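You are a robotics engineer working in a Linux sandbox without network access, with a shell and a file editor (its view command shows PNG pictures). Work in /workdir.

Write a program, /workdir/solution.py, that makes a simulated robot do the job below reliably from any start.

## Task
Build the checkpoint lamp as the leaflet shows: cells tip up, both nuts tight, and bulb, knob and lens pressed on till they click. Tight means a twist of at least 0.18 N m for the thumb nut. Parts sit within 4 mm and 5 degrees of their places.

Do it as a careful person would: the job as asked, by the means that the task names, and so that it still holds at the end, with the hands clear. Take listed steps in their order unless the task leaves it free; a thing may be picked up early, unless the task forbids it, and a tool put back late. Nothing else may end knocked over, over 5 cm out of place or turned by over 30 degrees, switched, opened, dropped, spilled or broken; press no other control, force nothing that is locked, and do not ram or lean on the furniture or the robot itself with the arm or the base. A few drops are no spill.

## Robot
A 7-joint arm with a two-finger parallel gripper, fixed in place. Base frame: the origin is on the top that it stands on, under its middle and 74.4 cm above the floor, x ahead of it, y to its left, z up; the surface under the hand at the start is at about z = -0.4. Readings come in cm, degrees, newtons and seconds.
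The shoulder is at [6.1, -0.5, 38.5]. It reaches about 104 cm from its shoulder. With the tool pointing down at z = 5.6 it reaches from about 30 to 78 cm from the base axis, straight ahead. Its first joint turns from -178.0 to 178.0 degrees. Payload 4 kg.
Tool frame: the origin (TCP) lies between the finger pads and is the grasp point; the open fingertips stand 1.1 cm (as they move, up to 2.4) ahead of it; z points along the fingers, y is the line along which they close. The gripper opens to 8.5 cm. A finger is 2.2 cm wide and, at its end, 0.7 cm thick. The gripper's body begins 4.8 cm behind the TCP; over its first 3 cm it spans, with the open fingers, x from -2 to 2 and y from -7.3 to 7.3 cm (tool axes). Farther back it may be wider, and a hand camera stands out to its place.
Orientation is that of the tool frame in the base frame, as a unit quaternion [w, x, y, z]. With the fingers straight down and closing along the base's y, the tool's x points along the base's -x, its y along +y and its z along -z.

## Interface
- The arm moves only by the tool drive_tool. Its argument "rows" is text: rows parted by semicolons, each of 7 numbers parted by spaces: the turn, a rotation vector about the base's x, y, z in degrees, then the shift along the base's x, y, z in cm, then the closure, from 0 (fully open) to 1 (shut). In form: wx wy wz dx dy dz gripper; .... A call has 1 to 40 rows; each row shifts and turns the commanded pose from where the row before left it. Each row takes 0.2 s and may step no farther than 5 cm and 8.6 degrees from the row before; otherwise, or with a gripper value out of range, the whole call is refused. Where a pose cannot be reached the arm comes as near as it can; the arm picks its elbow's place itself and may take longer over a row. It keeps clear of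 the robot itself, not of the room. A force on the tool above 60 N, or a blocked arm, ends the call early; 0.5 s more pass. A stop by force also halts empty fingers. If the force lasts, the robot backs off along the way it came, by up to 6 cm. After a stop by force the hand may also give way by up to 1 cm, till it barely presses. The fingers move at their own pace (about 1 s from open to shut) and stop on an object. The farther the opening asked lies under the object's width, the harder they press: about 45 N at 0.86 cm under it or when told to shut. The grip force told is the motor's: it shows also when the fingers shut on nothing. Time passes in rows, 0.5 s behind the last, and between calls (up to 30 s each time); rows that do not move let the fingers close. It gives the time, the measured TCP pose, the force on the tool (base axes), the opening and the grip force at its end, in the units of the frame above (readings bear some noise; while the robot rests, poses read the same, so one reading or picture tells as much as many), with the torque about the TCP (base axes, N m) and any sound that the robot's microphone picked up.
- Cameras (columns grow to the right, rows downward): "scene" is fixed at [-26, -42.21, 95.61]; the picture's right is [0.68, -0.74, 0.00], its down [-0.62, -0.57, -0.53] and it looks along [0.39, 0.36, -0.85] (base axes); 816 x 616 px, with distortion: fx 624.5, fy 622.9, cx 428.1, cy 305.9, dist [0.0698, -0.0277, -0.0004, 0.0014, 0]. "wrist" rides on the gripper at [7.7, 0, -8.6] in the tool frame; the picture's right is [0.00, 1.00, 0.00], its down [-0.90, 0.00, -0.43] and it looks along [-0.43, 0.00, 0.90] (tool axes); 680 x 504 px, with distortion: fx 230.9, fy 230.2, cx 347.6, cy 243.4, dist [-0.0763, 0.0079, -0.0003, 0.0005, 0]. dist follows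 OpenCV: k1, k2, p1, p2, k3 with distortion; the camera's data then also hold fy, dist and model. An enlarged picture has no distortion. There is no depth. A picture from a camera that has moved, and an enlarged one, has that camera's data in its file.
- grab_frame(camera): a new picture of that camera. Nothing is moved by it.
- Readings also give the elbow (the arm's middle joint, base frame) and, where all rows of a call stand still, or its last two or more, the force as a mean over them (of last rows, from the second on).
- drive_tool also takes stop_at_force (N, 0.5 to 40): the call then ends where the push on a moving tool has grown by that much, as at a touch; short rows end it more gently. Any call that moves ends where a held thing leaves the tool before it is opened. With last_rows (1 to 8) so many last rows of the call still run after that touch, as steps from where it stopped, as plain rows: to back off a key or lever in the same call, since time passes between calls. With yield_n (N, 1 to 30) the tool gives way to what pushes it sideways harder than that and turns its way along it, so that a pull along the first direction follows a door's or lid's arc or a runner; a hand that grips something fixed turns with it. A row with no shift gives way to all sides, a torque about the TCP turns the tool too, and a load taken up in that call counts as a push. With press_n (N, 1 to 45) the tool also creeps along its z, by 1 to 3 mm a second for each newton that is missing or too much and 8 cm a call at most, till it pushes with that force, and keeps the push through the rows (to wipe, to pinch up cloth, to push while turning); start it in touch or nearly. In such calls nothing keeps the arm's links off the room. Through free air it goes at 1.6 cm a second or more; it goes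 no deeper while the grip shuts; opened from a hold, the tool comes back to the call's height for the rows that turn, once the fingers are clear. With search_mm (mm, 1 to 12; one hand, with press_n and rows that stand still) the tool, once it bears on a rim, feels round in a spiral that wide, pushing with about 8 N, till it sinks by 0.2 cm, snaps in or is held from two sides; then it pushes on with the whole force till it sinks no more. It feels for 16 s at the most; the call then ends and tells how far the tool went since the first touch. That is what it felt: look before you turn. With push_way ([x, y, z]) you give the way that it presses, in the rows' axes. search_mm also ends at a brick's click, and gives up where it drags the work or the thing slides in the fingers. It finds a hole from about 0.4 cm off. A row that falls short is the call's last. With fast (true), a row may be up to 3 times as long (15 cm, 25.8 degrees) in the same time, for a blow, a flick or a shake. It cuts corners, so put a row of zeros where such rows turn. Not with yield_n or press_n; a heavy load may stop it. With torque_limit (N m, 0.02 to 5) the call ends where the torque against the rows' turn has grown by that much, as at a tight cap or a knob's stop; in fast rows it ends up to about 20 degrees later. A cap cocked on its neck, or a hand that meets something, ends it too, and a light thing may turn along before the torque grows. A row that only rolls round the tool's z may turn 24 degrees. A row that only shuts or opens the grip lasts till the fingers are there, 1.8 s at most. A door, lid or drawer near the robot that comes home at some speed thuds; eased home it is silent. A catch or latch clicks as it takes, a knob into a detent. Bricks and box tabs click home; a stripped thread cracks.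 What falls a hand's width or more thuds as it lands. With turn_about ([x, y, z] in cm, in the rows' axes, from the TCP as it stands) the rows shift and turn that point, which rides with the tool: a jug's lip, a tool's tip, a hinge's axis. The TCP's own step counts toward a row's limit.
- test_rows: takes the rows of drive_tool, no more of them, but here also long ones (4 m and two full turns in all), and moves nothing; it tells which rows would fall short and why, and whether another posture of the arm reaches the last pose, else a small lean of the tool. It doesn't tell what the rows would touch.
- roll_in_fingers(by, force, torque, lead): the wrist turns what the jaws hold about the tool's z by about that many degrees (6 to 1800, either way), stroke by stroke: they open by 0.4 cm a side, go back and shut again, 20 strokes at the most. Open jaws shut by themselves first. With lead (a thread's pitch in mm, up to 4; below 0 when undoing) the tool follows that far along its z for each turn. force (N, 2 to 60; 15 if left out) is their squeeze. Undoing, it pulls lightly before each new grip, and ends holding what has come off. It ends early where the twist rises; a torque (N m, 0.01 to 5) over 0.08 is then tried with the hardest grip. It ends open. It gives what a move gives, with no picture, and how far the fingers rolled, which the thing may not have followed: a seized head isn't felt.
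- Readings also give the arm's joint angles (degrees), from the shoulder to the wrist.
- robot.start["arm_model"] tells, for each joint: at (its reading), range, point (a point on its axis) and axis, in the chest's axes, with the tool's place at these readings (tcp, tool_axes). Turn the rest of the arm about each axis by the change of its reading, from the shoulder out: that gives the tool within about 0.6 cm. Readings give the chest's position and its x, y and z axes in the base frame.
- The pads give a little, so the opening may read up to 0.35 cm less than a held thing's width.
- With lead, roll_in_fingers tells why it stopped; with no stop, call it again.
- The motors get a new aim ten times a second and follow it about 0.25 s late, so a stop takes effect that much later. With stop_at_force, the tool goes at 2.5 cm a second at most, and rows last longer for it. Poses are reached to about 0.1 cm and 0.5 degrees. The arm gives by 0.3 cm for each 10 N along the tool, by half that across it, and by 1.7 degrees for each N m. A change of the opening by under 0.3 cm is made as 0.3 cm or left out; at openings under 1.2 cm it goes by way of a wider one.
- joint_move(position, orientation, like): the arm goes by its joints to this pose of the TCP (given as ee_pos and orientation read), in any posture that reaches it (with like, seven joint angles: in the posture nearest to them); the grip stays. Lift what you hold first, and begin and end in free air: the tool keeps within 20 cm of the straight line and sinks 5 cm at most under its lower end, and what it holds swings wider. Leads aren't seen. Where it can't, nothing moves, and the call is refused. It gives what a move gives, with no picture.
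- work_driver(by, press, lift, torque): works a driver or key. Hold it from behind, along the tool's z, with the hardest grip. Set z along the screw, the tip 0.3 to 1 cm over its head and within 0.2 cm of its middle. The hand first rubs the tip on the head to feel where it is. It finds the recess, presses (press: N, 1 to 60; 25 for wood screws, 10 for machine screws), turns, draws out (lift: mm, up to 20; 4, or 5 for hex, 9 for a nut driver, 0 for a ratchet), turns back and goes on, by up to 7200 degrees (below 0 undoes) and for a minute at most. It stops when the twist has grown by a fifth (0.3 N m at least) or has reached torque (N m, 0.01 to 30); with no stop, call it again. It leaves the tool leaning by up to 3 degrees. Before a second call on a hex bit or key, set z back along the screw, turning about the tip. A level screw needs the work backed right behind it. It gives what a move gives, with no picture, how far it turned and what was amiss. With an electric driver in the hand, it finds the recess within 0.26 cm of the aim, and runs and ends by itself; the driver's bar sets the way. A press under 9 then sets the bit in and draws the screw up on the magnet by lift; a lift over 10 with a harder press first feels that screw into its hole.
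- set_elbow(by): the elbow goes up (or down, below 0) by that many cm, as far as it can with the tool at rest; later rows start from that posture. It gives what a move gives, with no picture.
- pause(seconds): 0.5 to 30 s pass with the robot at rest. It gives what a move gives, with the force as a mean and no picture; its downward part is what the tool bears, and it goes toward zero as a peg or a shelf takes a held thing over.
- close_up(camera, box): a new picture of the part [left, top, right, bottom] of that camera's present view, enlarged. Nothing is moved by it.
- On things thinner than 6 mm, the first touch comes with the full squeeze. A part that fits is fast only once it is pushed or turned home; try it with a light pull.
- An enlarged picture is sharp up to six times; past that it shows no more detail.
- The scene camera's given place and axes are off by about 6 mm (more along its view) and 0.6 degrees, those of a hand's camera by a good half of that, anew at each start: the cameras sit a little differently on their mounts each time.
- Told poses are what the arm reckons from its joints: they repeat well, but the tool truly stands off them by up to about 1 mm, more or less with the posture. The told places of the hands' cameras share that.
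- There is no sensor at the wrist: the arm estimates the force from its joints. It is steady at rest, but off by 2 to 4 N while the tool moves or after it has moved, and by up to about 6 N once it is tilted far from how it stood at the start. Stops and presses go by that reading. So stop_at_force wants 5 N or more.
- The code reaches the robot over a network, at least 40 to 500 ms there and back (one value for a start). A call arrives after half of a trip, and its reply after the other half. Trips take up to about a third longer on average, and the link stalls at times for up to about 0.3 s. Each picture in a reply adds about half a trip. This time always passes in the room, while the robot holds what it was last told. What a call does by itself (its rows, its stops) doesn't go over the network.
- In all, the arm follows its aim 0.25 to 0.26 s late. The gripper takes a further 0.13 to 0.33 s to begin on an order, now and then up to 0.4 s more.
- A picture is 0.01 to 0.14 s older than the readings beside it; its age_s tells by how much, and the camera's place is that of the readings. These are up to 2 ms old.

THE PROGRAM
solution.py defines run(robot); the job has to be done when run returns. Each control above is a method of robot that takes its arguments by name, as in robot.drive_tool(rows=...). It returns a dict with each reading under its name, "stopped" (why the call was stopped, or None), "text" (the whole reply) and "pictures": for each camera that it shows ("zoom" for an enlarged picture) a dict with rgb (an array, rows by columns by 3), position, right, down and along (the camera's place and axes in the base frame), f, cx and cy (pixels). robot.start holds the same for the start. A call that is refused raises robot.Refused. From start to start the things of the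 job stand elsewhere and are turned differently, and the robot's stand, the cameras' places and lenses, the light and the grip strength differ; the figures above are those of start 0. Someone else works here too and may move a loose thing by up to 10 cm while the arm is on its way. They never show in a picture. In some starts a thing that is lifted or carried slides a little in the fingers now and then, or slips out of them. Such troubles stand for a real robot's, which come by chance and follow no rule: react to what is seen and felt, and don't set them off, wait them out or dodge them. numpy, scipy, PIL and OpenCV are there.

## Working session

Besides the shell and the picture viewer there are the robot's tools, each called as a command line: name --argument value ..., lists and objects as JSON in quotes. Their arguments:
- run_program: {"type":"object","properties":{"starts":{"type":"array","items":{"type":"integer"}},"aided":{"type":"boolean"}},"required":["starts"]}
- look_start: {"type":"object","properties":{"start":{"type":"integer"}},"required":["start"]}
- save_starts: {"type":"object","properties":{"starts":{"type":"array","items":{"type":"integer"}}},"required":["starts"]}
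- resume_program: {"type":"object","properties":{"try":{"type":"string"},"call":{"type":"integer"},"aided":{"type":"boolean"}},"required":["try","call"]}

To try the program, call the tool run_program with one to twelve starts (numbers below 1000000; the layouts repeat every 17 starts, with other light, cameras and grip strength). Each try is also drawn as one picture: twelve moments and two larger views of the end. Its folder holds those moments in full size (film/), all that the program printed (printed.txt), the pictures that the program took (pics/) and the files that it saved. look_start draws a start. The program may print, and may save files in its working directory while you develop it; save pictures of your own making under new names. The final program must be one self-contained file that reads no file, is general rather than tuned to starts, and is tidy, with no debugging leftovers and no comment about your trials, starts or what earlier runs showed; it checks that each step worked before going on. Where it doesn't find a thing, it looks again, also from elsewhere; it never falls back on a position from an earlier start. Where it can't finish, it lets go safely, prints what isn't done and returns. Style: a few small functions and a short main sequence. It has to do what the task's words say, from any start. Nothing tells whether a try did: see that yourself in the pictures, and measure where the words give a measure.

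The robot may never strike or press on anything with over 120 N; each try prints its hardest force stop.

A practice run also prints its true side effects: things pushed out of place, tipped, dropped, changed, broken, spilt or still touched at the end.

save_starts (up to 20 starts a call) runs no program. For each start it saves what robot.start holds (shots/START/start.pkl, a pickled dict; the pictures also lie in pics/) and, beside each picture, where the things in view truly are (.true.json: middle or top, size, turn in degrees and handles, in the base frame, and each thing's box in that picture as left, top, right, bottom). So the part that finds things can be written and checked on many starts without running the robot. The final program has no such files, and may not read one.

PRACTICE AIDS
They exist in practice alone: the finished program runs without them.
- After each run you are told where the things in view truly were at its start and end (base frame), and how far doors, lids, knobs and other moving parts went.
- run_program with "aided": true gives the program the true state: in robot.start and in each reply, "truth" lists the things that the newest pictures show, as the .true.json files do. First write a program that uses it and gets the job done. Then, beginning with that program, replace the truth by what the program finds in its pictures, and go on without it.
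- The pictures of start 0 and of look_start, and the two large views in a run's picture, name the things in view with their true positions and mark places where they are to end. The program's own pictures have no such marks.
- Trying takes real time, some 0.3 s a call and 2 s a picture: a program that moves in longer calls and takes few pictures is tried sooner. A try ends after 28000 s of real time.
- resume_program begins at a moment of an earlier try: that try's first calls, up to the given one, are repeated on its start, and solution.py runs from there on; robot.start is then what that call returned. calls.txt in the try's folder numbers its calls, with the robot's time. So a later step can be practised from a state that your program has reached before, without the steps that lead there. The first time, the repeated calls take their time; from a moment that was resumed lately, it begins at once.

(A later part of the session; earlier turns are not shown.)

```bash
cd /workdir; sed -n 1,520p src/b.py
```

```text
# ---------------------------------------------------------------- the arm

SHOULDER = np.array([6, 0, 38.5])
UPPER_ARM, FOREARM, HAND = 42.1, 31.4, 31
NEAREST, FARTHEST = 24.6, 71.5
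FULL_OPENING, FINGER_ROOM = 8.53, .8
DOWN = turn(x=180)
CAMERA = shift(7.65, 0, -8.65) @ turn(y=-25.5) @ turn(z=90)
STAND = [((-13, 12.5), (-13, 22), (0, 10.3)), ((-12, 0), (10, 22), (0, 100))]


def fingertip(opening):
    return np.sqrt(32.5 - (opening / 2 - .6) ** 2) - 3.3


def hand_boxes(opening):
    """Boxes round the fingers, the gripper's body, the camera and the wrist, in the tool frame."""
    pad, tip = opening / 2, fingertip(opening)
    half = [((-1.1, 1.1), (pad, pad + .75), (tip - 1.8, tip)), ((-1.4, 1.4), (pad, pad + 1.6), (tip - 4, tip - 1.6)),
            ((-2, 2), (pad, pad + 3.4), (-6, tip - 4)), ((-2, 2), (0, 6.3 + opening / 8), (-9, -4.8)),
            ((-3.8, 3.8), (0, 4.3), (-12, -7.3)), ((4, 10), (0, 1.5), (-12, -7.8)),
            ((-6, 8), (0, 5), (-18, -12)), ((-6, 6), (0, 6), (-38, -22))]
    return [(x, (side * y[0], side * y[1]), z) for x, y, z in half for side in (1, -1)]


def corners(box):
    return np.array(list(product(*box)))


def hand_points(opening):
    return np.vstack([corners([np.linspace(*span, 3) for span in box]) for box in hand_boxes(opening)])


def wrist(poses):
    return poses[..., :3, 3] - HAND * poses[..., :3, 2] - SHOULDER


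def posture(poses):
    """The joint angles for each pose, with the elbow up and the forearm little twisted."""
    x, y, z = wrist(poses).T
    reach = np.clip(length([x, y, z], axis=0), NEAREST - 5, FARTHEST)
    heading = np.arctan2(y, x)
    bend = np.arccos((reach ** 2 - UPPER_ARM ** 2 - FOREARM ** 2) / (2 * UPPER_ARM * FOREARM))
    lean = np.arctan2(np.hypot(x, y), z) - np.arcsin(FOREARM * np.sin(bend) / reach)
    forearm = Rotation.from_euler('ZY', np.c_[heading, lean + bend])
    hand = np.moveaxis(forearm.inv().as_matrix() @ poses[:, :3, :3], 0, -1)
    twist = np.arctan(hand[1, 2] / (hand[0, 2] + 1e-9))
    flex = np.arctan2(hand[0, 2] * np.cos(twist) + hand[1, 2] * np.sin(twist), hand[2, 2])
    roll = np.arctan2(hand[0, 1] - hand[1, 0], -hand[0, 0] - hand[1, 1]) - twist
    return np.degrees([heading, lean, 0 * x, bend, -twist, flex, -roll]).T


def tool_pose(joints):
    heading, lean, swivel, bend, twist, flex, roll = joints
    upper_arm = shift(*SHOULDER) @ turn(z=heading) @ turn(y=lean) @ shift(z=UPPER_ARM)
    forearm = upper_arm @ turn(z=-swivel) @ turn(y=bend) @ shift(z=FOREARM)
    return forearm @ turn(z=-twist) @ turn(y=flex) @ turn(z=180 - roll) @ shift(z=HAND)


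def postures_between(start, end):
    """Postures on the way from one to another that keep the tool from swinging wide."""
    middle, place = (start + end) / 2, (tool_pose(start) + tool_pose(end))[:3, 3] / 2
    if length(tool_pose(middle)[:3, 3] - place) < 4:
        return []
    carrying = np.eye(7)[[0, 1, 3]]
    middle += optimize.least_squares(lambda change: tool_pose(middle + change @ carrying)[:3, 3] - place,
                                     (-1, -1, -1), bounds=(-30, (30, 30, max(144 - middle[3], 0)))).x @ carrying
    return [*postures_between(start, middle), middle, *postures_between(middle, end)]


def strain(poses):
    """How awkward each pose is for the arm; 100 or more if it, or the way up from it, is out of reach."""
    lean = 1 + poses[:, 2, 2]
    barred = lean > .65
    for height in (16, 12, 9, 6, 3, 0):
        raised = shift(z=height) @ poses
        reach, (twist, flex, roll) = length(wrist(raised), axis=1), posture(raised).T[4:]
        barred |= (reach < NEAREST) | (reach > FARTHEST) | (abs(flex) > 110)
        barred |= np.maximum(abs(roll), abs(roll + twist)) > 155
    return 100 * barred + (roll / 130) ** 4 + (twist / 120) ** 2 + 8 * lean + (lean / .45) ** 4


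def elbow(poses):
    """Where the elbow stands over the table for each pose, and how much room it needs to swing about."""
    heading, lean, _, _, twist, flex, _ = np.radians(posture(poses)).T
    place = SHOULDER[:2] + UPPER_ARM * (np.sin(lean) * [np.cos(heading), np.sin(heading)]).T
    return place, 14 + 20 * abs(np.sin(twist) * np.sin(flex))


def similarity(poses, grip):
    """For each tool pose: 1 if it puts the fingers much where this grip does, 2 if it leans like it too."""
    _, closing, pointing = np.abs((poses[:, :3, :3] * grip[:3, :3]).sum(1)).T
    return (length((poses - grip)[:, :3, 3], axis=1) < 3) * (closing > .9) * (1 + (pointing > .97))


def within_reach(pose):
    """The pose, shifted level as little as the arm needs."""
    x, y, z = wrist(pose)
    limits = np.sqrt(np.maximum(np.square((NEAREST, FARTHEST)) - z ** 2, 100))
    factor = np.clip(np.hypot(x, y), *limits) / np.hypot(x, y) - 1
    return shift(factor * x, factor * y) @ pose


def bearing(point):
    x, y = point[:2] - SHOULDER[:2]
    return np.degrees(np.arctan2(y, x)), np.hypot(x, y)


def from_polar(heading, radius, height, lean_x=0, lean_y=0, roll=0):
    place = shift(*SHOULDER[:2]) @ turn(z=heading) @ shift(radius, 0, height)
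    return place @ turn(lean_x, lean_y) @ turn(z=roll) @ DOWN


def to_polar(pose):
    heading, radius = bearing(pose[:3, 3])
    own = turn(z=-heading) @ pose @ DOWN
    roll = np.degrees(np.arctan2(own[1, 0] - own[0, 1], own[0, 0] + own[1, 1]))
    return np.r_[heading, radius, pose[2, 3], difference(turn(z=roll), own)[:2], roll]


def sweep(start, end):
    """Poses from start to end, straight where far from the robot and round it where near."""
    first, last = to_polar(start), to_polar(end)
    change = np.abs(last - first)
    count = int(max((change[0] + length(change[3:5]) + change[5]) / 7,
                    length(difference(start, end)[3:]) / 2.5)) + 1
    poses = []
    for share in np.arange(1, count) / count:
        polar = first + share * (last - first)
        chord = bearing((start + share * (end - start))[:3, 3])[1]
        polar[1] = max(chord, (1 - share) * min(first[1], 32) + share * min(last[1], 32))
        poses.append(within_reach(from_polar(*polar)))
    return poses + [end]


def reaching_lean(radius):
    return -np.clip((radius - 22) / 2, 0, 20)


def upright(pose):
    """A pose over this one without its lean, but for a lean that adds to the reach."""
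    heading, radius, height, _, lean, roll = to_polar(pose)
    plain = from_polar(heading, radius, height, 0, np.clip(lean, reaching_lean(radius), 0), roll)
    x, y, _ = (wrist(pose) - wrist(plain)) / 2
    return within_reach(shift(x, y, .6 * np.hypot(x, y)) @ plain)


def route(start, end):
    """Short stretches of poses: the hand comes upright, crosses over, and leans as it is to end."""
    if len(sweep(start, end)) < 6:
        return [sweep(start, end)]
    crossing = sweep(upright(start), upright(end))
    return [sweep(start, upright(start)), *np.array_split(crossing, len(crossing) // 10 + 1), sweep(upright(end), end)]


def at_height(pose, height):
    return shift(z=height - pose[2, 3]) @ pose


class Arm:
    """The robot with its latest readings and the part that it holds, in the tool frame."""

    def __init__(self, robot):
        self.robot, self.closure, self.clicked = robot, 0, False
        self.held, self.picked_at, self.lost = None, None, {}
        self.read(robot.start)

    def read(self, reply):
        rotation = Rotation.from_quat(np.roll(reply['orientation'], -1))
        self.pose = shift(*reply['ee_pos']) @ turn(*rotation.as_rotvec(degrees=True))
        self.joints, self.opening = np.array(reply['joint angles']), reply['gripper_width']

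    def call(self, control, **arguments):
        """Works one of the robot's controls; tells why it was stopped, if it was."""
        reply = getattr(self.robot, control)(**arguments)
        self.read(reply)
        sounds, stopped = reply['text'].partition('heard:')[2].partition('\n')[0], reply['stopped'] or ''
        self.clicked |= 'snap' in sounds or 'click' in sounds
        if self.held and (self.opening < .3 * self.held.grip_width() or 'left the tool' in stopped):
            self.lost[self.held.kind], self.held = self.pose[:3, 3], None
            raise Failed('it slipped out of the fingers')
        return stopped

    def drive(self, steps, **options):
        rows = [' '.join(f'{value:.4f}' for value in (*step, self.closure)) for step in steps]
        return any(self.call('drive_tool', rows=';'.join(rows[first:first + 40]), **options)
                   for first in range(0, len(rows), 40))

    def steps(self, poses, pace):
        steps = []
        for start, end in zip((self.pose, *poses), poses):
            step = difference(start, end)
            count = int(max(length(step[:3]) / 8.5, length(step[3:]) / pace)) + 1
            steps += [step / count] * count
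        return steps

    def go(self, *poses, pace=3):
        if not all(map(self.is_at, poses)) and self.drive(self.steps(poses, pace)):
            raise Failed('the arm was stopped on its way')

    def swing(self, end):
        """Goes to a pose by the joints, which keeps the elbow up; where that is refused, by rows."""
        last = posture(end[None])[0]
        stations = [(tool_pose(joints), joints) for joints in postures_between(self.joints, last)] + [(end, last)]
        try:
            for pose, joints in stations:
                orientation = np.roll(Rotation.from_matrix(pose[:3, :3]).as_quat(), 1).tolist()
                if self.call('joint_move', position=pose[:3, 3].tolist(), orientation=orientation, like=joints.tolist()):
                    raise Failed('the arm was stopped on its way')
        except self.robot.Refused:
            self.go(*sweep(self.pose, end))

    def feel(self, goal, force=6, pace=.2):
        """Goes toward the goal; tells whether it met something. A true touch stops it twice at one place."""
        for attempt in range(8):
            before = self.pose
            if not self.drive(self.steps([goal], pace), stop_at_force=force):
                return False
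            if attempt and length(difference(before, self.pose)[3:]) < .2:
                break
        return True

    def is_at(self, goal):
        miss = difference(self.pose, goal)
        return length(miss[:3]) < 2 and length(miss[3:]) < .5

    def height_over(self, goal):
        return self.pose[2, 3] - goal[2, 3]

    def raise_elbow(self):
        if abs(self.joints[2]) > 30:
            self.call('set_elbow', by=30)

    def open_to(self, opening):
        self.closure = np.clip(1 - opening / FULL_OPENING, 0, 1)
        self.drive(np.zeros((1, 6)))

    def let_go(self):
        self.held = None
        self.open_to(self.opening + FINGER_ROOM)

    def press(self, force, **options):
        self.drive(np.zeros((10, 6)), press_n=force, push_way=[0, 0, -1], **options)

    def load(self):
        return replace(self.held, pose=self.pose @ self.held.pose)

    def points(self):
        return np.vstack([hand_points(self.opening)] + ([self.held.points()] if self.held else []))


# ---------------------------------------------------------------- the bench

CLUTTER_HEIGHT, LOOK_HEIGHT, KIT_RADIUS = 10.5, 30, 60


def disc(radius):
    return cv2.getStructuringElement(cv2.MORPH_ELLIPSE, (2 * round(radius) + 1,) * 2)


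class Table(Chart):
    """The table's level, where it has been seen, where it is bare, and the grips that proved blocked."""

    def __init__(self):
        super().__init__((20, 0), 100, .25)
        self.level, self.tones, self.blocked = -.5, None, []
        self.seen, self.wooden, self.bare = np.full(self.shape, .02), np.zeros(self.shape), np.zeros(self.shape, bool)

    def footprint(self, *clouds):
        mask = np.zeros(self.shape, np.uint8)
        for points in clouds:
            fill(mask, self.project(points), 1)
        return cv2.dilate(mask, disc(3)) > 0

    def hidden(self, view, parts):
        """Where the parts hide the table from a view."""
        eye = view.eye()
        bundles = [piece.points - eye for part in parts for piece in part.pieces()]
        return self.footprint(*(eye + rays * (self.level - eye[2]) / rays[:, 2:] for rays in bundles))

    def update(self, view, lamp):
        image, seen = self.mosaic([view], self.level)
        warmth = cv2.GaussianBlur((image / COLOUR_WEIGHTS)[..., 1:].sum(2), (0, 0), 2)
        plain = steepness(cv2.GaussianBlur(image, (0, 0), .7)) < .3
        if self.tones is None:
            self.tones = np.percentile(warmth[plain & (seen > .05)], (2, 70))
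        newer = (cv2.erode(seen, disc(3)) > .4 * self.seen) & ~self.hidden(view, lamp)
        self.wooden[newer] = np.interp(warmth[newer], self.tones, (0, 1))
        self.bare[newer] = (plain & (self.wooden > .3))[newer]
        self.seen[newer] = np.maximum(seen, self.seen)[newer]

    def depth(self, mask):
        return cv2.distanceTransform(np.uint8(mask), cv2.DIST_L2, 3) * self.step

    def top(self):
        """The table top without the walls, the leaflet and whatever else is not enclosed by it."""
        labels, _ = ndimage.label(self.depth(self.bare & (self.wooden > .48)) > 1.2)
        surely = (self.wooden > .8) & (length(self.places() - SHOULDER[:2], axis=2) < 55)
        roomy = (labels > 0) & (np.bincount(labels.ravel(), surely.ravel())[labels] * self.step ** 2 > 120)
        labels, _ = ndimage.label(self.depth(ndimage.binary_fill_holes(self.depth(~roomy) < 5)) > 3.6)
        return labels == np.bincount(labels.ravel(), minlength=2)[1:].argmax() + 1

    def lookup(self, layer, points):
        columns, rows = np.clip(np.round(self.project(points)), 0, self.shape[0] - 1).astype(int).T
        return layer[rows, columns].T


class Relief:
    """How high things surely and possibly stand over the table, leaving out the part that is handled."""

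    def __init__(self, table, lamp):
        self.table = table
        solid = np.full(table.shape, table.level, np.float32)
        clouds = [piece.points for part in lamp for piece in part.pieces()] + [corners(box) for box in STAND]
        for points in sorted(clouds, key=lambda points: points[:, 2].max()):
            fill(solid, table.project(points), points[:, 2].max())
        for base in lamp[:1]:
            table.bare |= table.footprint(base.points())
        top, near_robot = table.top(), lathe(None, (22, 0), at=SHOULDER).points[:, :2]
        self.wall_distance = table.depth(table.footprint(np.vstack([table.places()[top][::7], near_robot])))
        clutter, beyond = table.depth(~table.bare), table.depth(~top & (solid <= table.level + .1))
        self.sure = np.maximum(solid, table.level + np.minimum(4 * clutter - 1, 2) + np.minimum(1.5 * beyond, 30))
        self.likely = np.maximum(self.sure, table.level + CLUTTER_HEIGHT * (clutter > .3))
        possible = np.maximum(self.likely, table.level + np.minimum(20 * beyond, 60))
        self.layers = [(cv2.dilate(heights, disc(margin / table.step)), weight) for heights, margin, weight in (
            (self.sure, 0, 10), (self.sure, .5, 2), (self.sure, 1.5, .4), (possible, .25, 2), (possible, 2, .4))]

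    def overlap(self, heights, poses, points):
        placed = moved(poses, points)
        return (self.table.lookup(heights, placed) - placed[..., 2]).max(-1)

    def crowding(self, poses, points):
        """How short of room the elbow, the wrist and these points of the tool are at each pose."""
        joints = (elbow(poses), (wrist(poses) + SHOULDER, 10))
        cost = sum(np.maximum(need - self.table.lookup(self.wall_distance, place), 0) ** 2 for place, need in joints)
        return cost + sum(weight * np.log1p(np.maximum(self.overlap(heights, poses, points), 0))
                          for heights, weight in self.layers)

    def cost(self, poses, points):
        blocked = sum(similarity(poses, grip) for grip in self.table.blocked)
        return strain(poses) + self.crowding(poses, points) + 9 * blocked

    def safe_height(self, poses, points):
        """The tool's height at which these points pass over all that can be passed over."""
        heights = cv2.dilate(self.likely * (self.likely < 50), disc(8))
        return min((poses[:, 2, 3] + self.overlap(heights, poses, points)).max() + 2.5, 40)


class Bench:
    """All that is known: the arm, the camera's mount, the table, the wide views and the lamp so far."""

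    def __init__(self, robot):
        self.arm, self.mount, self.table = Arm(robot), np.eye(4), Table()
        self.views, self.lamp, self.home, self.scale = [], [], None, .97

    def relief(self):
        return Relief(self.table, self.lamp)

    def deck(self):
        """The part that the next one is put on."""
        return [part for part in self.lamp if part.kind in SLABS][-1]

    def picture(self, box):
        reply = self.arm.robot.close_up(camera='wrist', box=[int(value) for value in box])
        view = View(reply['pictures']['zoom'], self.mount)
        for finger in hand_boxes(self.arm.opening)[:10]:
            view.hide(moved(self.arm.pose, corners(finger)))
        view.clear = cv2.erode(view.clear, disc(view.f / 100))
        return view

    def close_view(self, part, margin=1.5):
        lens = self.arm.robot.start['pictures']['wrist']
        local = moved(inverse(self.arm.pose @ CAMERA), part.points())
        rays = local[:, :2] / np.maximum(local[:, 2:], 3)
        pixels = rays / (1 - lens['dist'][0] * (rays ** 2).sum(1))[:, None] * lens['f'] + (lens['cx'], lens['cy'])
        size = np.array(lens['rgb'].shape[1::-1])
        share = np.clip(((np.ptp(pixels, axis=0) + 2 * margin * lens['f'] / local[:, 2].mean()) / size).max(), .2, 1)
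        corner = np.clip((pixels.min(0) + pixels.max(0) - share * size) / 2, 0, (1 - share) * size)
        view = self.picture([*corner, *corner + share * size])
        if self.arm.held and self.arm.held.kind is not part.kind:
            view.hide(self.arm.load().points())
        return view

    def wide_views(self):
        views = [self.picture(box) for box in ((0, 0, 420, 311), (260, 0, 680, 311))]
        for view in views:
            if self.arm.held:
                view.hide(self.arm.load().points())
            self.table.update(view, self.lamp)
        self.views = [view for view in self.views if length(view.eye() - views[0].eye()) > 12] + views
        return views

    def forget(self, points):
        """Blanks what the kept views show round these points, because it has changed."""
        for view in self.views:
            view.hide(points)

    def travel(self, goal):
        """Up, across over everything, and down to the goal; the last way down feels for obstacles."""
        arm = self.arm
        way = np.concatenate([[arm.pose], *route(arm.pose, goal)])
        safe = self.relief().safe_height(way, arm.points())
        start, end = (within_reach(at_height(pose, max(safe, pose[2, 3]))) for pose in (arm.pose, goal))
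        arm.go(start)
        arm.raise_elbow()
        for stretch in route(start, end):
            if not arm.is_at(stretch[-1]):
                arm.swing(stretch[-1])
        if not arm.is_at(goal):
            arm.feel(goal, 10, pace=1)
        if not arm.is_at(goal):
            raise Failed('the arm did not get there')

    def approach(self, pose):
        """Goes to a pose to look from, or as near to it from the robot's side of the lamp as the walls allow."""
        relief, points = self.relief(), self.arm.points()
        way = (from_polar(bearing(self.lamp[0].middle())[0], 25, 0) - pose)[:2, 3]
        shares = np.linspace(0, 1, 16)
        poses = [shift(*share * way) @ pose for share in shares]
        poses = np.array([within_reach(at_height(pose, max(pose[2, 3], relief.safe_height(pose[None], points))))
                          for pose in poses])
        self.travel(poses[np.argmin(relief.crowding(poses, points) + shares * length(way) / 8)])

    def look_over(self, point):
        heading, radius = bearing(point)
        heading, radius = np.clip(heading, -120, 100), np.clip(radius - 8, 29 if heading > 70 else 22, 68)
        self.approach(within_reach(from_polar(heading, radius, LOOK_HEIGHT, 0, reaching_lean(radius))))
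        return self.wide_views()

    def look_at(self, part, tool, distance=22, slant=20):
        """A close view of the part, with the hand turned like the given tool pose."""
        self.approach(viewpoint(part, tool, distance, slant, self.arm.held))
        return self.close_view(part)


def above(part, roll=0):
    return from_polar(*bearing(part.middle()), LOOK_HEIGHT, roll=roll)


def viewpoint(part, tool, distance, slant, held=None):
    """The tool's pose from which the camera sees the part at that slant, past the fingers and their load."""
    limit = 40 if not held else -6 if held.kind in (COVER, LENS) else 5
    angle = np.clip(np.degrees(np.arcsin(tool[2, 0])) + slant, -8, limit)
    place = part.middle() - tool[:3, :3] @ (CAMERA[:3, 3] + distance * turn(y=-angle)[:3, 2])
    return shift(*place - tool[:3, 3]) @ tool


# ---------------------------------------------------------------- looking for parts

SURE_SCORE, GOOD_SCORE, FAIR_SCORE = .33, .25, .17
HAVE_LOOKALIKES = (CELL, NUT, KNOB)
HANDY_SPOTS = np.array([from_polar(*polar, 0)[:3, 3] for polar in product(range(-100, 93, 8), range(32, 60, 5))])


def find(views, kind, scale, level, centre, radius, allowed, tips=(0,)):
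    """The best match for a part that rests at this level in one of these ways, or None."""
    found = []
    for tipped in tips:
        shapes = resting_ways(kind, scale, level, tipped)
        near = [seed for seed in seeds(views, shapes, centre, radius) if apart(seed.middle(), centre) < radius]
        for seed in list(filter(allowed, near))[:6]:
            found += [measure(views, way) for way in likely_ways(views, seed)]
    return best_of(found)


def find_loose(bench, views, kind, centre, radius, ruled_out=()):
    """The best match on the table; a part that has fallen may also lie any way up, or on the lamp."""
    table, deck = bench.table, bench.deck()
    off_table = table.depth(~table.top())
    taken = [*ruled_out, *(part.middle() for part in bench.lamp[bench.lamp.index(deck):] if part.kind is not BASE)]

    def is_new(part):
        return all(apart(part.middle(), spot) > 2 for spot in taken)

    def is_over_lamp(part):
        return (np.abs(moved(inverse(deck.pose), part.middle())[0, :2]) < (10.5, 6)).all()

    def is_on_lamp(part):
        return is_new(part) and is_over_lamp(part)

    def is_on_table(part):
        return is_new(part) and not is_over_lamp(part) and table.lookup(off_table, part.points()).min() < 2

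    if kind not in bench.arm.lost or kind is COVER:
        return find(views, kind, bench.scale, table.level, centre, radius, is_on_table, [90 * (kind is BULB)])
    deck_level = deck.at(0, 0, BASE_DECK if deck.kind is BASE else COVER_DECK)[2, 3]
    return best_of(find(views, kind, bench.scale, level, centre, radius, allowed, kind.rests)
                   for level, allowed in ((table.level, is_on_table), (deck_level, is_on_lamp)))


def unseen_spots(table, views, centre, radius, visited):
    """The places of the table round the centre that none of these views shows well."""
    chart = Chart(centre, radius, 4)
    grid = np.dstack([chart.places(), np.zeros(chart.shape)])
    seen = np.max([sight(view, grid) for view in views], axis=0)
    inside = (table.lookup(table.depth(table.top()), grid) > 4) & (apart(grid, centre) < radius)
    return [spot for spot in grid[inside & (seen < .35)]
            if abs(bearing(spot)[0]) < 115 and all(apart(spot, old) > 12 for old in visited)]


def side_spot(table, spot):
    """A second place to look from: about 15 cm off the first, with open table between it and the spot."""
    heading, radius = bearing(spot)
    baseline = apart(HANDY_SPOTS, from_polar(heading, max(radius, 30), 0)[:3, 3])
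    room = np.minimum(table.depth(table.top()), 15) + np.minimum(table.depth(table.bare), 4)
    openness = table.lookup(room, HANDY_SPOTS) + table.lookup(room, (HANDY_SPOTS + 2 * spot) / 3)
    return HANDY_SPOTS[np.argmax(openness - (baseline - 15) ** 2 / 4)]


def confirm(bench, guess):
    """The part at a guessed place as new views from two sides show it, or None."""
    kind, spot = guess.kind, guess.middle()
    views = bench.look_over(side_spot(bench.table, spot)) + bench.look_over(spot)
    part = find_loose(bench, views, kind, spot, 4)
    if not part or part.score < (SURE_SCORE if kind in HAVE_LOOKALIKES else GOOD_SCORE):
        return None
    if kind in (NUT, KNOB) and kind in bench.arm.lost:
        bench.arm.open_to(FULL_OPENING)
```

```bash
cd /workdir; sed -n 520,1010p src/b.py
```

```text
        bench.arm.open_to(FULL_OPENING)
        closer = way_up([bench.look_at(part, above(part, roll), 20, 35) for roll in (-50, 50)], part)
        return closer if closer.score > SURE_SCORE else part
    return part


def locate(bench, kind):
    """Goes to the likeliest places for a loose part, then to places that this search has not seen yet."""
    centre, older = bench.lamp[0].middle(), bench.views[:-2]
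    last_seen = bench.arm.lost.get(kind, centre)
    radius = max(KIT_RADIUS, apart(last_seen, centre) + 20)
    ruled_out, visited = [], []
    for _ in range(24):
        guess = find_loose(bench, bench.views, kind, centre, radius, ruled_out)
        newer = [view for view in bench.views if view not in older]
        if guess and guess.score > FAIR_SCORE:
            if part := confirm(bench, guess):
                return part
            ruled_out.append(guess.middle())
        elif spots := unseen_spots(bench.table, newer, centre, radius - 10, visited):
            visited.append(min(spots, key=lambda spot: apart(spot, last_seen)))
            bench.look_over(visited[-1])
        else:
            break
    bench.arm.lost[kind] = last_seen
    raise Failed('it is nowhere to be seen')


def survey(bench):
    """Rises over everything, looks round and finds the base."""
    arm = bench.arm
    heading = bearing(arm.pose[:3, 3])[0]
    arm.go(at_height(arm.pose, 45))
    arm.go(shift(*from_polar(heading, 34, 45)[:3, 3] - arm.pose[:3, 3]) @ arm.pose)
    for side in (1, 0, -1):
        arm.swing(from_polar(np.copysign(25, heading) * side, 28, 45))
        bench.wide_views()
    shapes = resting_ways(BASE, bench.scale, bench.table.level, 0)
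    found = []
    for seed in seeds(bench.views, shapes, (35, 0), 55)[:4]:
        found.append(fit(best_views(bench.views, seed)[:1], seed, [X, Y, Z, YAW], reaches=(1, .6, .4, .2, .1)))
    if not found:
        raise Failed('the base is nowhere to be seen')
    bench.lamp = [best_of(found)]


def calibrate(bench):
    """Views the base from all sides; that gives the camera's mount, the kit's size and the table's level."""
    base = bench.lamp[0]
    views = bench.look_over(base.middle())
    base = fit(bench.views, base, [X, Y, Z, YAW, SIZE], reaches=(1, 1, .6, .4))
    bench.table.bare |= bench.table.hidden(views[0], [base])
    relief, rolls = bench.relief(), np.arange(-150, 151, 10)
    for wish, tilt, distance in ((-90, 0, 20), (-90, 30, 26), (-90, -30, 24), (0, 0, 21), (90, -30, 24),
                                 (90, 30, 26), (90, 0, 20), (140, 0, 30)):
        tools = [above(base, roll) @ turn(y=tilt) for roll in rolls]
        poses = np.array([within_reach(viewpoint(base, tool, distance, 8)) for tool in tools])
        costs = relief.cost(poses, hand_points(FULL_OPENING)) + np.abs(rolls - wish) / 20
        if costs.min() < 20:
            views.append(bench.look_at(base, poses[costs.argmin()], distance, 8))
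    base = fit(views, base, [X, Y, Z, YAW, SIZE, *MOUNT], reaches=(1.5, 1, 1, .6, .4, .25, .15, .1, .1))
    if base.score < .5:
        raise Failed('the base could not be measured')
    bench.lamp, bench.scale, bench.table.level = [base], base.scale, base.pose[2, 3]


def sight_lamp(bench, roll=0):
    """Measures where the lamp stands now; looks for it from above if it has been moved."""
    for _ in range(3):
        deck = bench.deck()
        others = [part for part in bench.lamp if part is not deck]
        found = fit([bench.look_at(deck, above(deck, roll), 26, 8)], deck, [X, Y, YAW], others)
        settled = found.score > .5
        if not settled:
            views = bench.look_over(deck.middle())
            found = find(views, deck.kind, bench.scale, deck.pose[2, 3], deck.middle(), 15, None)
            if not found or found.score < FAIR_SCORE:
                continue
            found = found if found.pose[:3, 0] @ deck.pose[:3, 0] > 0 else swivelled(found, 180)
        bench.lamp = [replace(part, pose=found.pose @ inverse(deck.pose) @ part.pose) for part in bench.lamp]
        if settled:
            return
    raise Failed('the lamp could not be measured')


# ---------------------------------------------------------------- picking and placing

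DETOUR_COST, MOST_SLIDE = 8, 1.3
Plan = namedtuple('Plan', 'cost part pick put')


def grips(part):
    """Tool poses that pinch the part, clear of its shoulder and of what it rests on.

    There is one array of them for each angle between the tool and the part.
    """
    hold, axis = part.kind.hold, part.pose[:3, 2]
    centre, ahead = part.grip_point() @ turn(x=hold.cant), fingertip(part.grip_width())
    room = centre[2, 3] - min(part.points()[:, 2].min(), part.pose[2, 3]) - .17
    for tilt in hold.tilts:
        poses = []
        for spin in hold.spins:
            pose = centre @ turn(z=spin) @ DOWN @ turn(y=tilt)
            lean, cant, steep = pose[2, 0], abs(pose[2, 1]), -pose[2, 2]
            if steep > .35 and cant < .1:
                across = lean * (.55 if room > .8 else 1)
                spare = room - abs(lean) * (1.1 - abs(across))
                tip = pose @ shift(across, 0, min(hold.depth * part.scale, spare / steep))
                lowest = moved(inverse(part.pose) @ tip, np.array([(-1.1, 0, 0), (1.1, 0, 0)]))[:, 2].min()
                poses.append(shift(*axis * max(hold.shoulder * part.scale + .2 - lowest, 0)) @ tip @ shift(z=-ahead))
        if poses:
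            yield np.array(poses)


def makeshift_holds(part):
    """Other ways to pinch a fallen part: the lens by its rim, anything else by its two ends."""
    if part.kind is LENS:
        return [Hold(.3, .55, 1.6, offset=side, spins=(0, 180), tilts=range(145, 216, 5)) for side in (4.1, -4.1)]
    size = max(piece.points[:, 2].max() for piece in part.kind.pieces)
    return [Hold(size / 2, size, part.kind.hold.depth, cant=90, spins=(0, 180))]


def open_hand(part):
    return hand_points(part.grip_width() + FINGER_ROOM)


def plans(relief, part, goals, extra=0):
    """For each way to hold the part: the best tool poses to pick it and to put it at one of the goals."""
    is_round = part.kind not in SLABS and not (part.kind.hold.offset or part.kind.hold.cant)
    for picks in grips(part):
        costs = relief.cost(picks, open_hand(part))
        for k in np.argsort(costs)[:1 if is_round else None]:
            hold = inverse(part.pose) @ picks[k]
            puts = goals @ turn(z=-is_round * np.degrees(np.arctan2(hold[0, 1], -hold[1, 1]))) @ hold
            more = relief.cost(puts, open_hand(part)) + extra
            yield Plan(costs[k] + more.min(), part, picks[k], puts[more.argmin()])


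def cheapest(options):
    return min(options, key=lambda plan: plan.cost, default=Plan(np.inf, None, None, None))


def seats(bench, kind, spot):
    """The poses in which a part may be let go at a spot of the lamp; the cover's pin has to be within reach."""
    seat = shift(z=kind.drop) @ bench.deck().at(*spot)
    if kind is COVER:
        handy = min(NEAREST + 2, bearing(seat[:3, 3])[1])
        return np.array([way for way in (seat, seat @ turn(z=180)) if bearing((way @ shift(*PIN))[:3, 3])[1] > handy])
    return np.array([seat @ turn(z=spin) for spin in kind.hold.spins])


def prospects(relief, part, places, goals):
    """For each pose of the part on its side: how awkward it would be to right it at one of the goals."""
    regrips = [shift(z=part.kind.hold.height) @ turn(z=spin) @ DOWN @ turn(y=tilt) @ shift(z=-2)
               for spin, tilt in ((180, -45), (180, -55), (0, 55))]
    return np.min([relief.cost(places @ regrip, open_hand(part)) + relief.cost(goals @ regrip, open_hand(part)).min()
                   for regrip in regrips], axis=0)


def free_places(bench, relief, part, tipped, goals):
    """The best poses in the open to set the part down in, tipped by that much, and their costs."""
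    table, radius = bench.table, length(part.points() - part.middle(), axis=1).max()
    room = table.lookup(table.depth(relief.likely < table.level + .5), HANDY_SPOTS) - radius
    margin = table.lookup(table.depth(table.top()), HANDY_SPOTS)
    way = apart(HANDY_SPOTS, part.middle()) + apart(HANDY_SPOTS, bench.lamp[0].middle())
    costs = way / 20 + 10 * np.maximum(1 - room, 0) - np.minimum(room, 4) - np.minimum(margin, 16) / 2
    costs += np.maximum(apart(HANDY_SPOTS, bench.lamp[0].middle()) - KIT_RADIUS + 10, 0) ** 2
    spots = np.argsort(costs)[:30]
    rests = [resting(part.kind, part.scale, table.level, tipped, yaw).pose for yaw in range(0, 360, 15)]
    places = np.array([shift(*spot) @ rest for spot in HANDY_SPOTS[spots] for rest in rests])
    costs = np.repeat(costs[spots] - costs.min(), len(rests))
    if tipped == 90:
        costs += prospects(relief, part, places, goals)
    best = np.argsort(costs)[:144]
    if tipped:
        return np.vstack([places[best], places[best] @ turn(z=180)]), np.tile(costs[best], 2)
    return places[best], costs[best]


def detours(bench, relief, part, goals):
    """Plans toward a better grip: a part on its head is laid down, one on its side is stood up or moved as it lies."""
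    if part.tipped() <= 90 and part.kind is not BULB:
        places, costs = free_places(bench, relief, part, 0, goals)
        yield from plans(relief, part, places, costs + DETOUR_COST)
    if part.tipped() >= 90 or part.kind is BULB:
        tipped = 70 if part.kind is RING and part.tipped() > 90 else 90
        places, costs = free_places(bench, relief, part, tipped, goals)
        costs += DETOUR_COST * (.5 if part.kind is BULB else 3)
        yield from plans(relief, part, places, costs)
        for hold in makeshift_holds(part):
            yield from plans(relief, part.held_by(hold), places, costs + DETOUR_COST)


def direct_plans(relief, part, goals):
    """Plans that take the part straight to its seat. Only cells and the bulb may be righted on the way."""
    may_lean = part.kind in (CELL, BULB) or not (part.kind is NUT or part.tipped())
    return [plan for plan in plans(relief, part, goals) if may_lean or plan.put[2, 2] < -.999]


def descend(arm, goal, heights):
    """Goes down over the goal by stages, aiming anew at each; tells whether it met something."""
    return any(arm.feel(shift(z=height) @ goal) for height in heights)


def pick(bench, part, tool):
    """Measures the part once more from just over it and grips it. A grip counts as blocked till it has worked."""
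    arm, width = bench.arm, part.grip_width()
    top = part.points()[:, 2].max() - moved(tool, open_hand(part))[:, 2].min()
    arm.open_to(width + FINGER_ROOM)
    bench.table.blocked.append(tool)
    bench.travel(shift(z=top + 1.2) @ tool)
    view = bench.close_view(part)
    found = measure([view], part)
    if found.score < FAIR_SCORE or length(found.middle() - part.middle()) > .7:
        raise Failed('it is no longer where it was seen')
    if part.is_lying():
        found = fit([view, *bench.views[-2:]], part, [X, Y, Z, YAW])
    tool = found.pose @ inverse(part.pose) @ tool
    closing, flat = tool[:3, 1], np.cross(tool[:3, 1], (0, 0, 1))
    for sidestep in (0 * flat, .35 * closing, -.35 * closing, .5 * flat, -.5 * flat):
        descend(arm, shift(*sidestep) @ tool, (top + .4, .3, 0))
        if arm.height_over(tool) < .35:
            break
    else:
        raise Failed('the hand met something beside it')
    arm.open_to(0)
    if abs(arm.opening - width) > .35:
        raise Failed('the fingers did not close on it')
    held = replace(found, pose=inverse(arm.pose) @ found.pose)
    arm.held, arm.picked_at = replace(held, pose=shift(y=-held.grip_point()[1, 3]) @ held.pose), arm.pose
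    bench.table.blocked.clear()
    bench.forget(found.points())


def set_down(bench, tool):
    arm = bench.arm
    bench.travel(shift(z=2) @ tool)
    if not arm.feel(shift(z=-1.5) @ tool):
        raise Failed('there is nothing to set it on')
    arm.let_go()
    arm.feel(within_reach(arm.pose @ shift(z=-2.5)), pace=1)


def look_again(bench):
    """Looks anew at the place where the hand has been."""
    place = at_height(bench.arm.pose, 0)
    bench.forget(moved(place, lathe(None, (13, 0), (13, 6)).points))
    bench.look_over(place[:3, 3])


def tall_neighbours(bench, part):
    """The lens if it stands near the part: it is the one loose part that reaches up to the gripper's body."""
    lens = part.kind is not LENS and find_loose(bench, bench.views, LENS, part.middle(), 30)
    return [lens] if lens and lens.score > FAIR_SCORE else []


def fetch(bench, kind, spot):
    """Takes a part so that it can be put on its spot; tells the tool's pose there."""
    for detours_made in range(5):
        part = locate(bench, kind)
        bench.table.bare |= bench.table.hidden(bench.views[-1], [part])
        relief = Relief(bench.table, bench.lamp + tall_neighbours(bench, part))
        goals = seats(bench, kind, spot)
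        direct, roundabout = cheapest(direct_plans(relief, part, goals)), cheapest(detours(bench, relief, part, goals))
        if direct.cost < roundabout.cost + 20 * detours_made:
            pick(bench, part, direct.pick)
            return direct.put
        pick(bench, roundabout.part, roundabout.pick)
        set_down(bench, roundabout.put)
        look_again(bench)
    raise Failed('it could not be gripped as needed')


def cover_in_hand(bench):
    """The held cover as the camera sees it; it can turn round its socket between the fingers."""
    arm = bench.arm
    seen = fit([bench.close_view(arm.load(), 1)], arm.load(), [X, Y, Z, YAW], reaches=(1, .5, .3, .2, .1))
    if seen.score < .4:
        raise Failed('it has slid in the fingers')
    return replace(arm.held, pose=arm.held.pose @ turn(z=difference(arm.load().pose, seen.pose)[2]))


def stud_offset(bench, spot, tool):
    """How far the stud stands off the middle of its hole in the cover."""
    stud = Part(STUD, bench.deck().at(*spot), bench.scale)
    found = fit([bench.look_at(stud, tool, 18)], stud, [X, Y], reaches=(.25, .15, .1, .05))
    return (found.pose - stud.pose)[:3, 3]


def aim(bench, spot, tool):
    """The tool's pose, turned much like the given one, that puts the held part on its spot."""
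    arm, kind = bench.arm, bench.arm.held.kind
    if kind is COVER:
        bench.travel(shift(z=kind.entry + 3) @ tool)
        arm.held = cover_in_hand(bench)
    else:
        sight_lamp(bench, to_polar(tool)[5])
    goals = seats(bench, kind, spot) @ inverse(arm.held.pose)
    if kind is NUT:
        goals = shift(*stud_offset(bench, spot, tool)) @ goals
    return min(goals, key=lambda goal: length(difference(goal, tool)[:3]))


def insert(bench, goal):
    """Lowers the held part till it bears, and feels round for its seat if it bears too early."""
    arm, kind = bench.arm, bench.arm.held.kind
    entry = kind.entry * bench.scale - kind.drop
    bench.travel(shift(z=entry + 2) @ goal)
    arm.clicked = False
    touched = descend(arm, goal, (entry + 1.2, entry + .7, entry + .3, 0 if kind.drop else -.8))
    if not touched and not kind.drop:
        raise Failed('it met no seat')
    entered = min(.75 * entry, MOST_SLIDE)
    if arm.height_over(goal) > entered:
        arm.press(10, search_mm=4)
    if arm.height_over(goal) > (MOST_SLIDE if kind is LENS else entered):
        raise Failed('it does not go in')


def leave(bench):
    bench.arm.let_go()


def push_on_top(bench, part):
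    """Presses on the middle of a part's top with the shut fingers."""
    arm, top = bench.arm, part.points()[:, 2].max()
    tools = np.array([from_polar(*bearing(part.middle()), top, 0, lean, roll) @ shift(z=-fingertip(0))
                      for lean in range(-15, 16, 5) for roll in range(-120, 121, 20)])
    tool = tools[bench.relief().cost(tools, hand_points(0)).argmin()]
    bench.travel(shift(z=1.5) @ tool)
    arm.open_to(0)
    descend(arm, tool, (1, -.5))
    for force in (32, 45, 45):
        if not arm.clicked and arm.height_over(tool) > -.4:
            arm.press(force)


def click_home(bench):
    """Presses the part till it clicks: gently in the grip, then from above, since it would slide in the fingers."""
    arm, part = bench.arm, bench.lamp[-1]
    grip, origin = arm.pose, arm.picked_at
    if not arm.clicked:
        arm.press(20)
    arm.let_go()
    if not arm.clicked:
        push_on_top(bench, part)
    if not arm.clicked:
        pick(bench, part, grip)
        arm.picked_at = origin
        raise Failed('it does not click')


def screw_tight(bench):
    """Rolls the nut down to well over the twist that is needed; asks for less if the pads keep slipping."""
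    arm = bench.arm
    seated = bench.lamp[-1].pose @ inverse(arm.held.pose)
    width, arm.held = arm.opening, None
    for torque in 4 * [.35] + 4 * [.25]:
        stopped = arm.call('roll_in_fingers', by=1800, force=15, torque=torque, lead=2.5)
        arm.open_to(width + FINGER_ROOM)
        if 'torque asked' in stopped:
            return
        arm.feel(at_height(arm.pose, seated[2, 3] + .3))
    raise Failed('it does not come tight')


def inspect(bench):
    """Looks whether the lamp's newest part sits as it should, from other sides too if need be."""
    sight_lamp(bench)
    *others, part = bench.lamp
    for roll in (0, 80, -80):
        found = measure([bench.look_at(part, above(part, roll), 26)], part, others)
        if found.score > FAIR_SCORE and length(found.middle() - part.middle()) < .35:
            return
    raise Failed('it does not sit on its place')


def install(bench, kind, spot, fasten):
    tool = fetch(bench, kind, spot)
    goal = aim(bench, spot, tool)
    insert(bench, goal)
    bench.lamp.append(Part(kind, shift(z=-kind.drop) @ goal @ bench.arm.held.pose, bench.scale))
    try:
        fasten(bench)
        inspect(bench)
    except (Failed, bench.arm.robot.Refused):
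        bench.lamp.pop()
        raise


def stud_room(poses, scale):
    """How far both studs stand beyond the nearest place that an upright hand can reach."""
    studs = moved(poses, np.array([(*stud, 0) for stud in STUDS]) * scale)
    return length((studs - SHOULDER)[..., :2], axis=-1).min(-1) - NEAREST


def better_place(bench):
    """A pose near the one in which the base was found, with more room at the studs."""
    moves = np.array([move for move in product(np.arange(-4, 4.1, .5), np.arange(-4, 4.1, .5), range(-24, 25, 4))
                      if length(move[:2]) < 4.1])
    goals = np.array([shift(x, y) @ bench.home @ turn(z=yaw) for x, y, yaw in moves])
    lack = np.maximum(2 - stud_room(goals, bench.scale), 0)
    rim = corners([np.linspace(-12.7, 12.7, 26), np.linspace(-8.2, 8.2, 17), [.5]]) * bench.scale
    crowding = (bench.table.lookup(Relief(bench.table, []).sure, moved(goals, rim)) > bench.table.level + .5).sum(1)
    return goals[np.argmin(10 * lack ** 2 + crowding + length(moves / (1, 1, 6), axis=1))]


def slide_base(bench, goal):
    """Slides the base with two fingers that stand loosely in its bores; a second pull takes up the arm's give."""
    arm, base = bench.arm, bench.lamp[0]
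    plan = cheapest(plan for plan in plans(Relief(bench.table, []), base, goal[None]) if plan.pick[2, 2] < -.9)
    arm.open_to(base.grip_width() + 1.8)
    bench.travel(shift(z=3) @ plan.pick)
    if fit([bench.close_view(base)], base, [X, Y]).score < .4 or descend(arm, plan.pick, (2, 0)):
        raise Failed('it is no longer where it was seen')
    arm.open_to(base.grip_width() + .35)
    arm.feel(plan.put, 30)
    arm.feel(plan.put, 30)
    arm.open_to(base.grip_width() + 1.8)
    bench.lamp = [replace(base, pose=goal)]
    sight_lamp(bench)


def find_base(bench):
    survey(bench)
    calibrate(bench)
    bench.home = bench.lamp[0].pose


def make_room(bench):
    if stud_room(bench.lamp[0].pose, bench.scale) < .6:
        slide_base(bench, better_place(bench))
    if stud_room(bench.lamp[0].pose, bench.scale) < 0:
        raise Failed('its studs are too near the robot')


def free_hand(bench):
    """Lets go; what the hand has lifted goes back to where it was taken."""
    arm = bench.arm
    if arm.held and length(difference(arm.pose, arm.picked_at)[3:]) > .5:
        set_down(bench, arm.picked_at)
    else:
        arm.let_go()


def recover(bench):
    """Frees the hand, and rises to look at what has happened."""
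    free_hand(bench)
    look_again(bench)
    if bench.home is not None:
        with suppress(Failed):
            sight_lamp(bench)


def persist(bench, name, step, *arguments):
    """Tries a step till it works; tells whether it did."""
    for attempt in range(8):
        try:
            if attempt:
                recover(bench)
            step(bench, *arguments)
            return True
        except (Failed, bench.arm.robot.Refused) as failure:
            print(f'{name}: {failure}')
    return False


def withdraw(bench):
    free_hand(bench)
    bench.travel(from_polar(0, 30, 40))


STEPS = [('finding the base', find_base),
         ('placing the base', make_room),
         *[('cell', install, CELL, (*bore, 1.8), leave) for bore in BORES],
         ('cover', install, COVER, (0, 0, BASE_DECK), leave),
         *[('thumb nut', install, NUT, (*stud, COVER_DECK), screw_tight) for stud in STUDS],
         ('reflector ring', install, RING, (0, 0, COVER_DECK), leave),
         ('bulb', install, BULB, (0, 0, 4.56), click_home),
         ('knob', install, KNOB, (*PIN, COVER_DECK), click_home),
         ('lens', install, LENS, (0, 0, COVER_DECK), click_home)]


def run(robot):
    bench, steps = Bench(robot), list(STEPS)
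    while steps and persist(bench, *steps[0]):
        steps.pop(0)
    persist(bench, 'hand', withdraw)
    print('Not done: ' + ', '.join(step[0] for step in steps) if steps else 'The lamp is built.')
```

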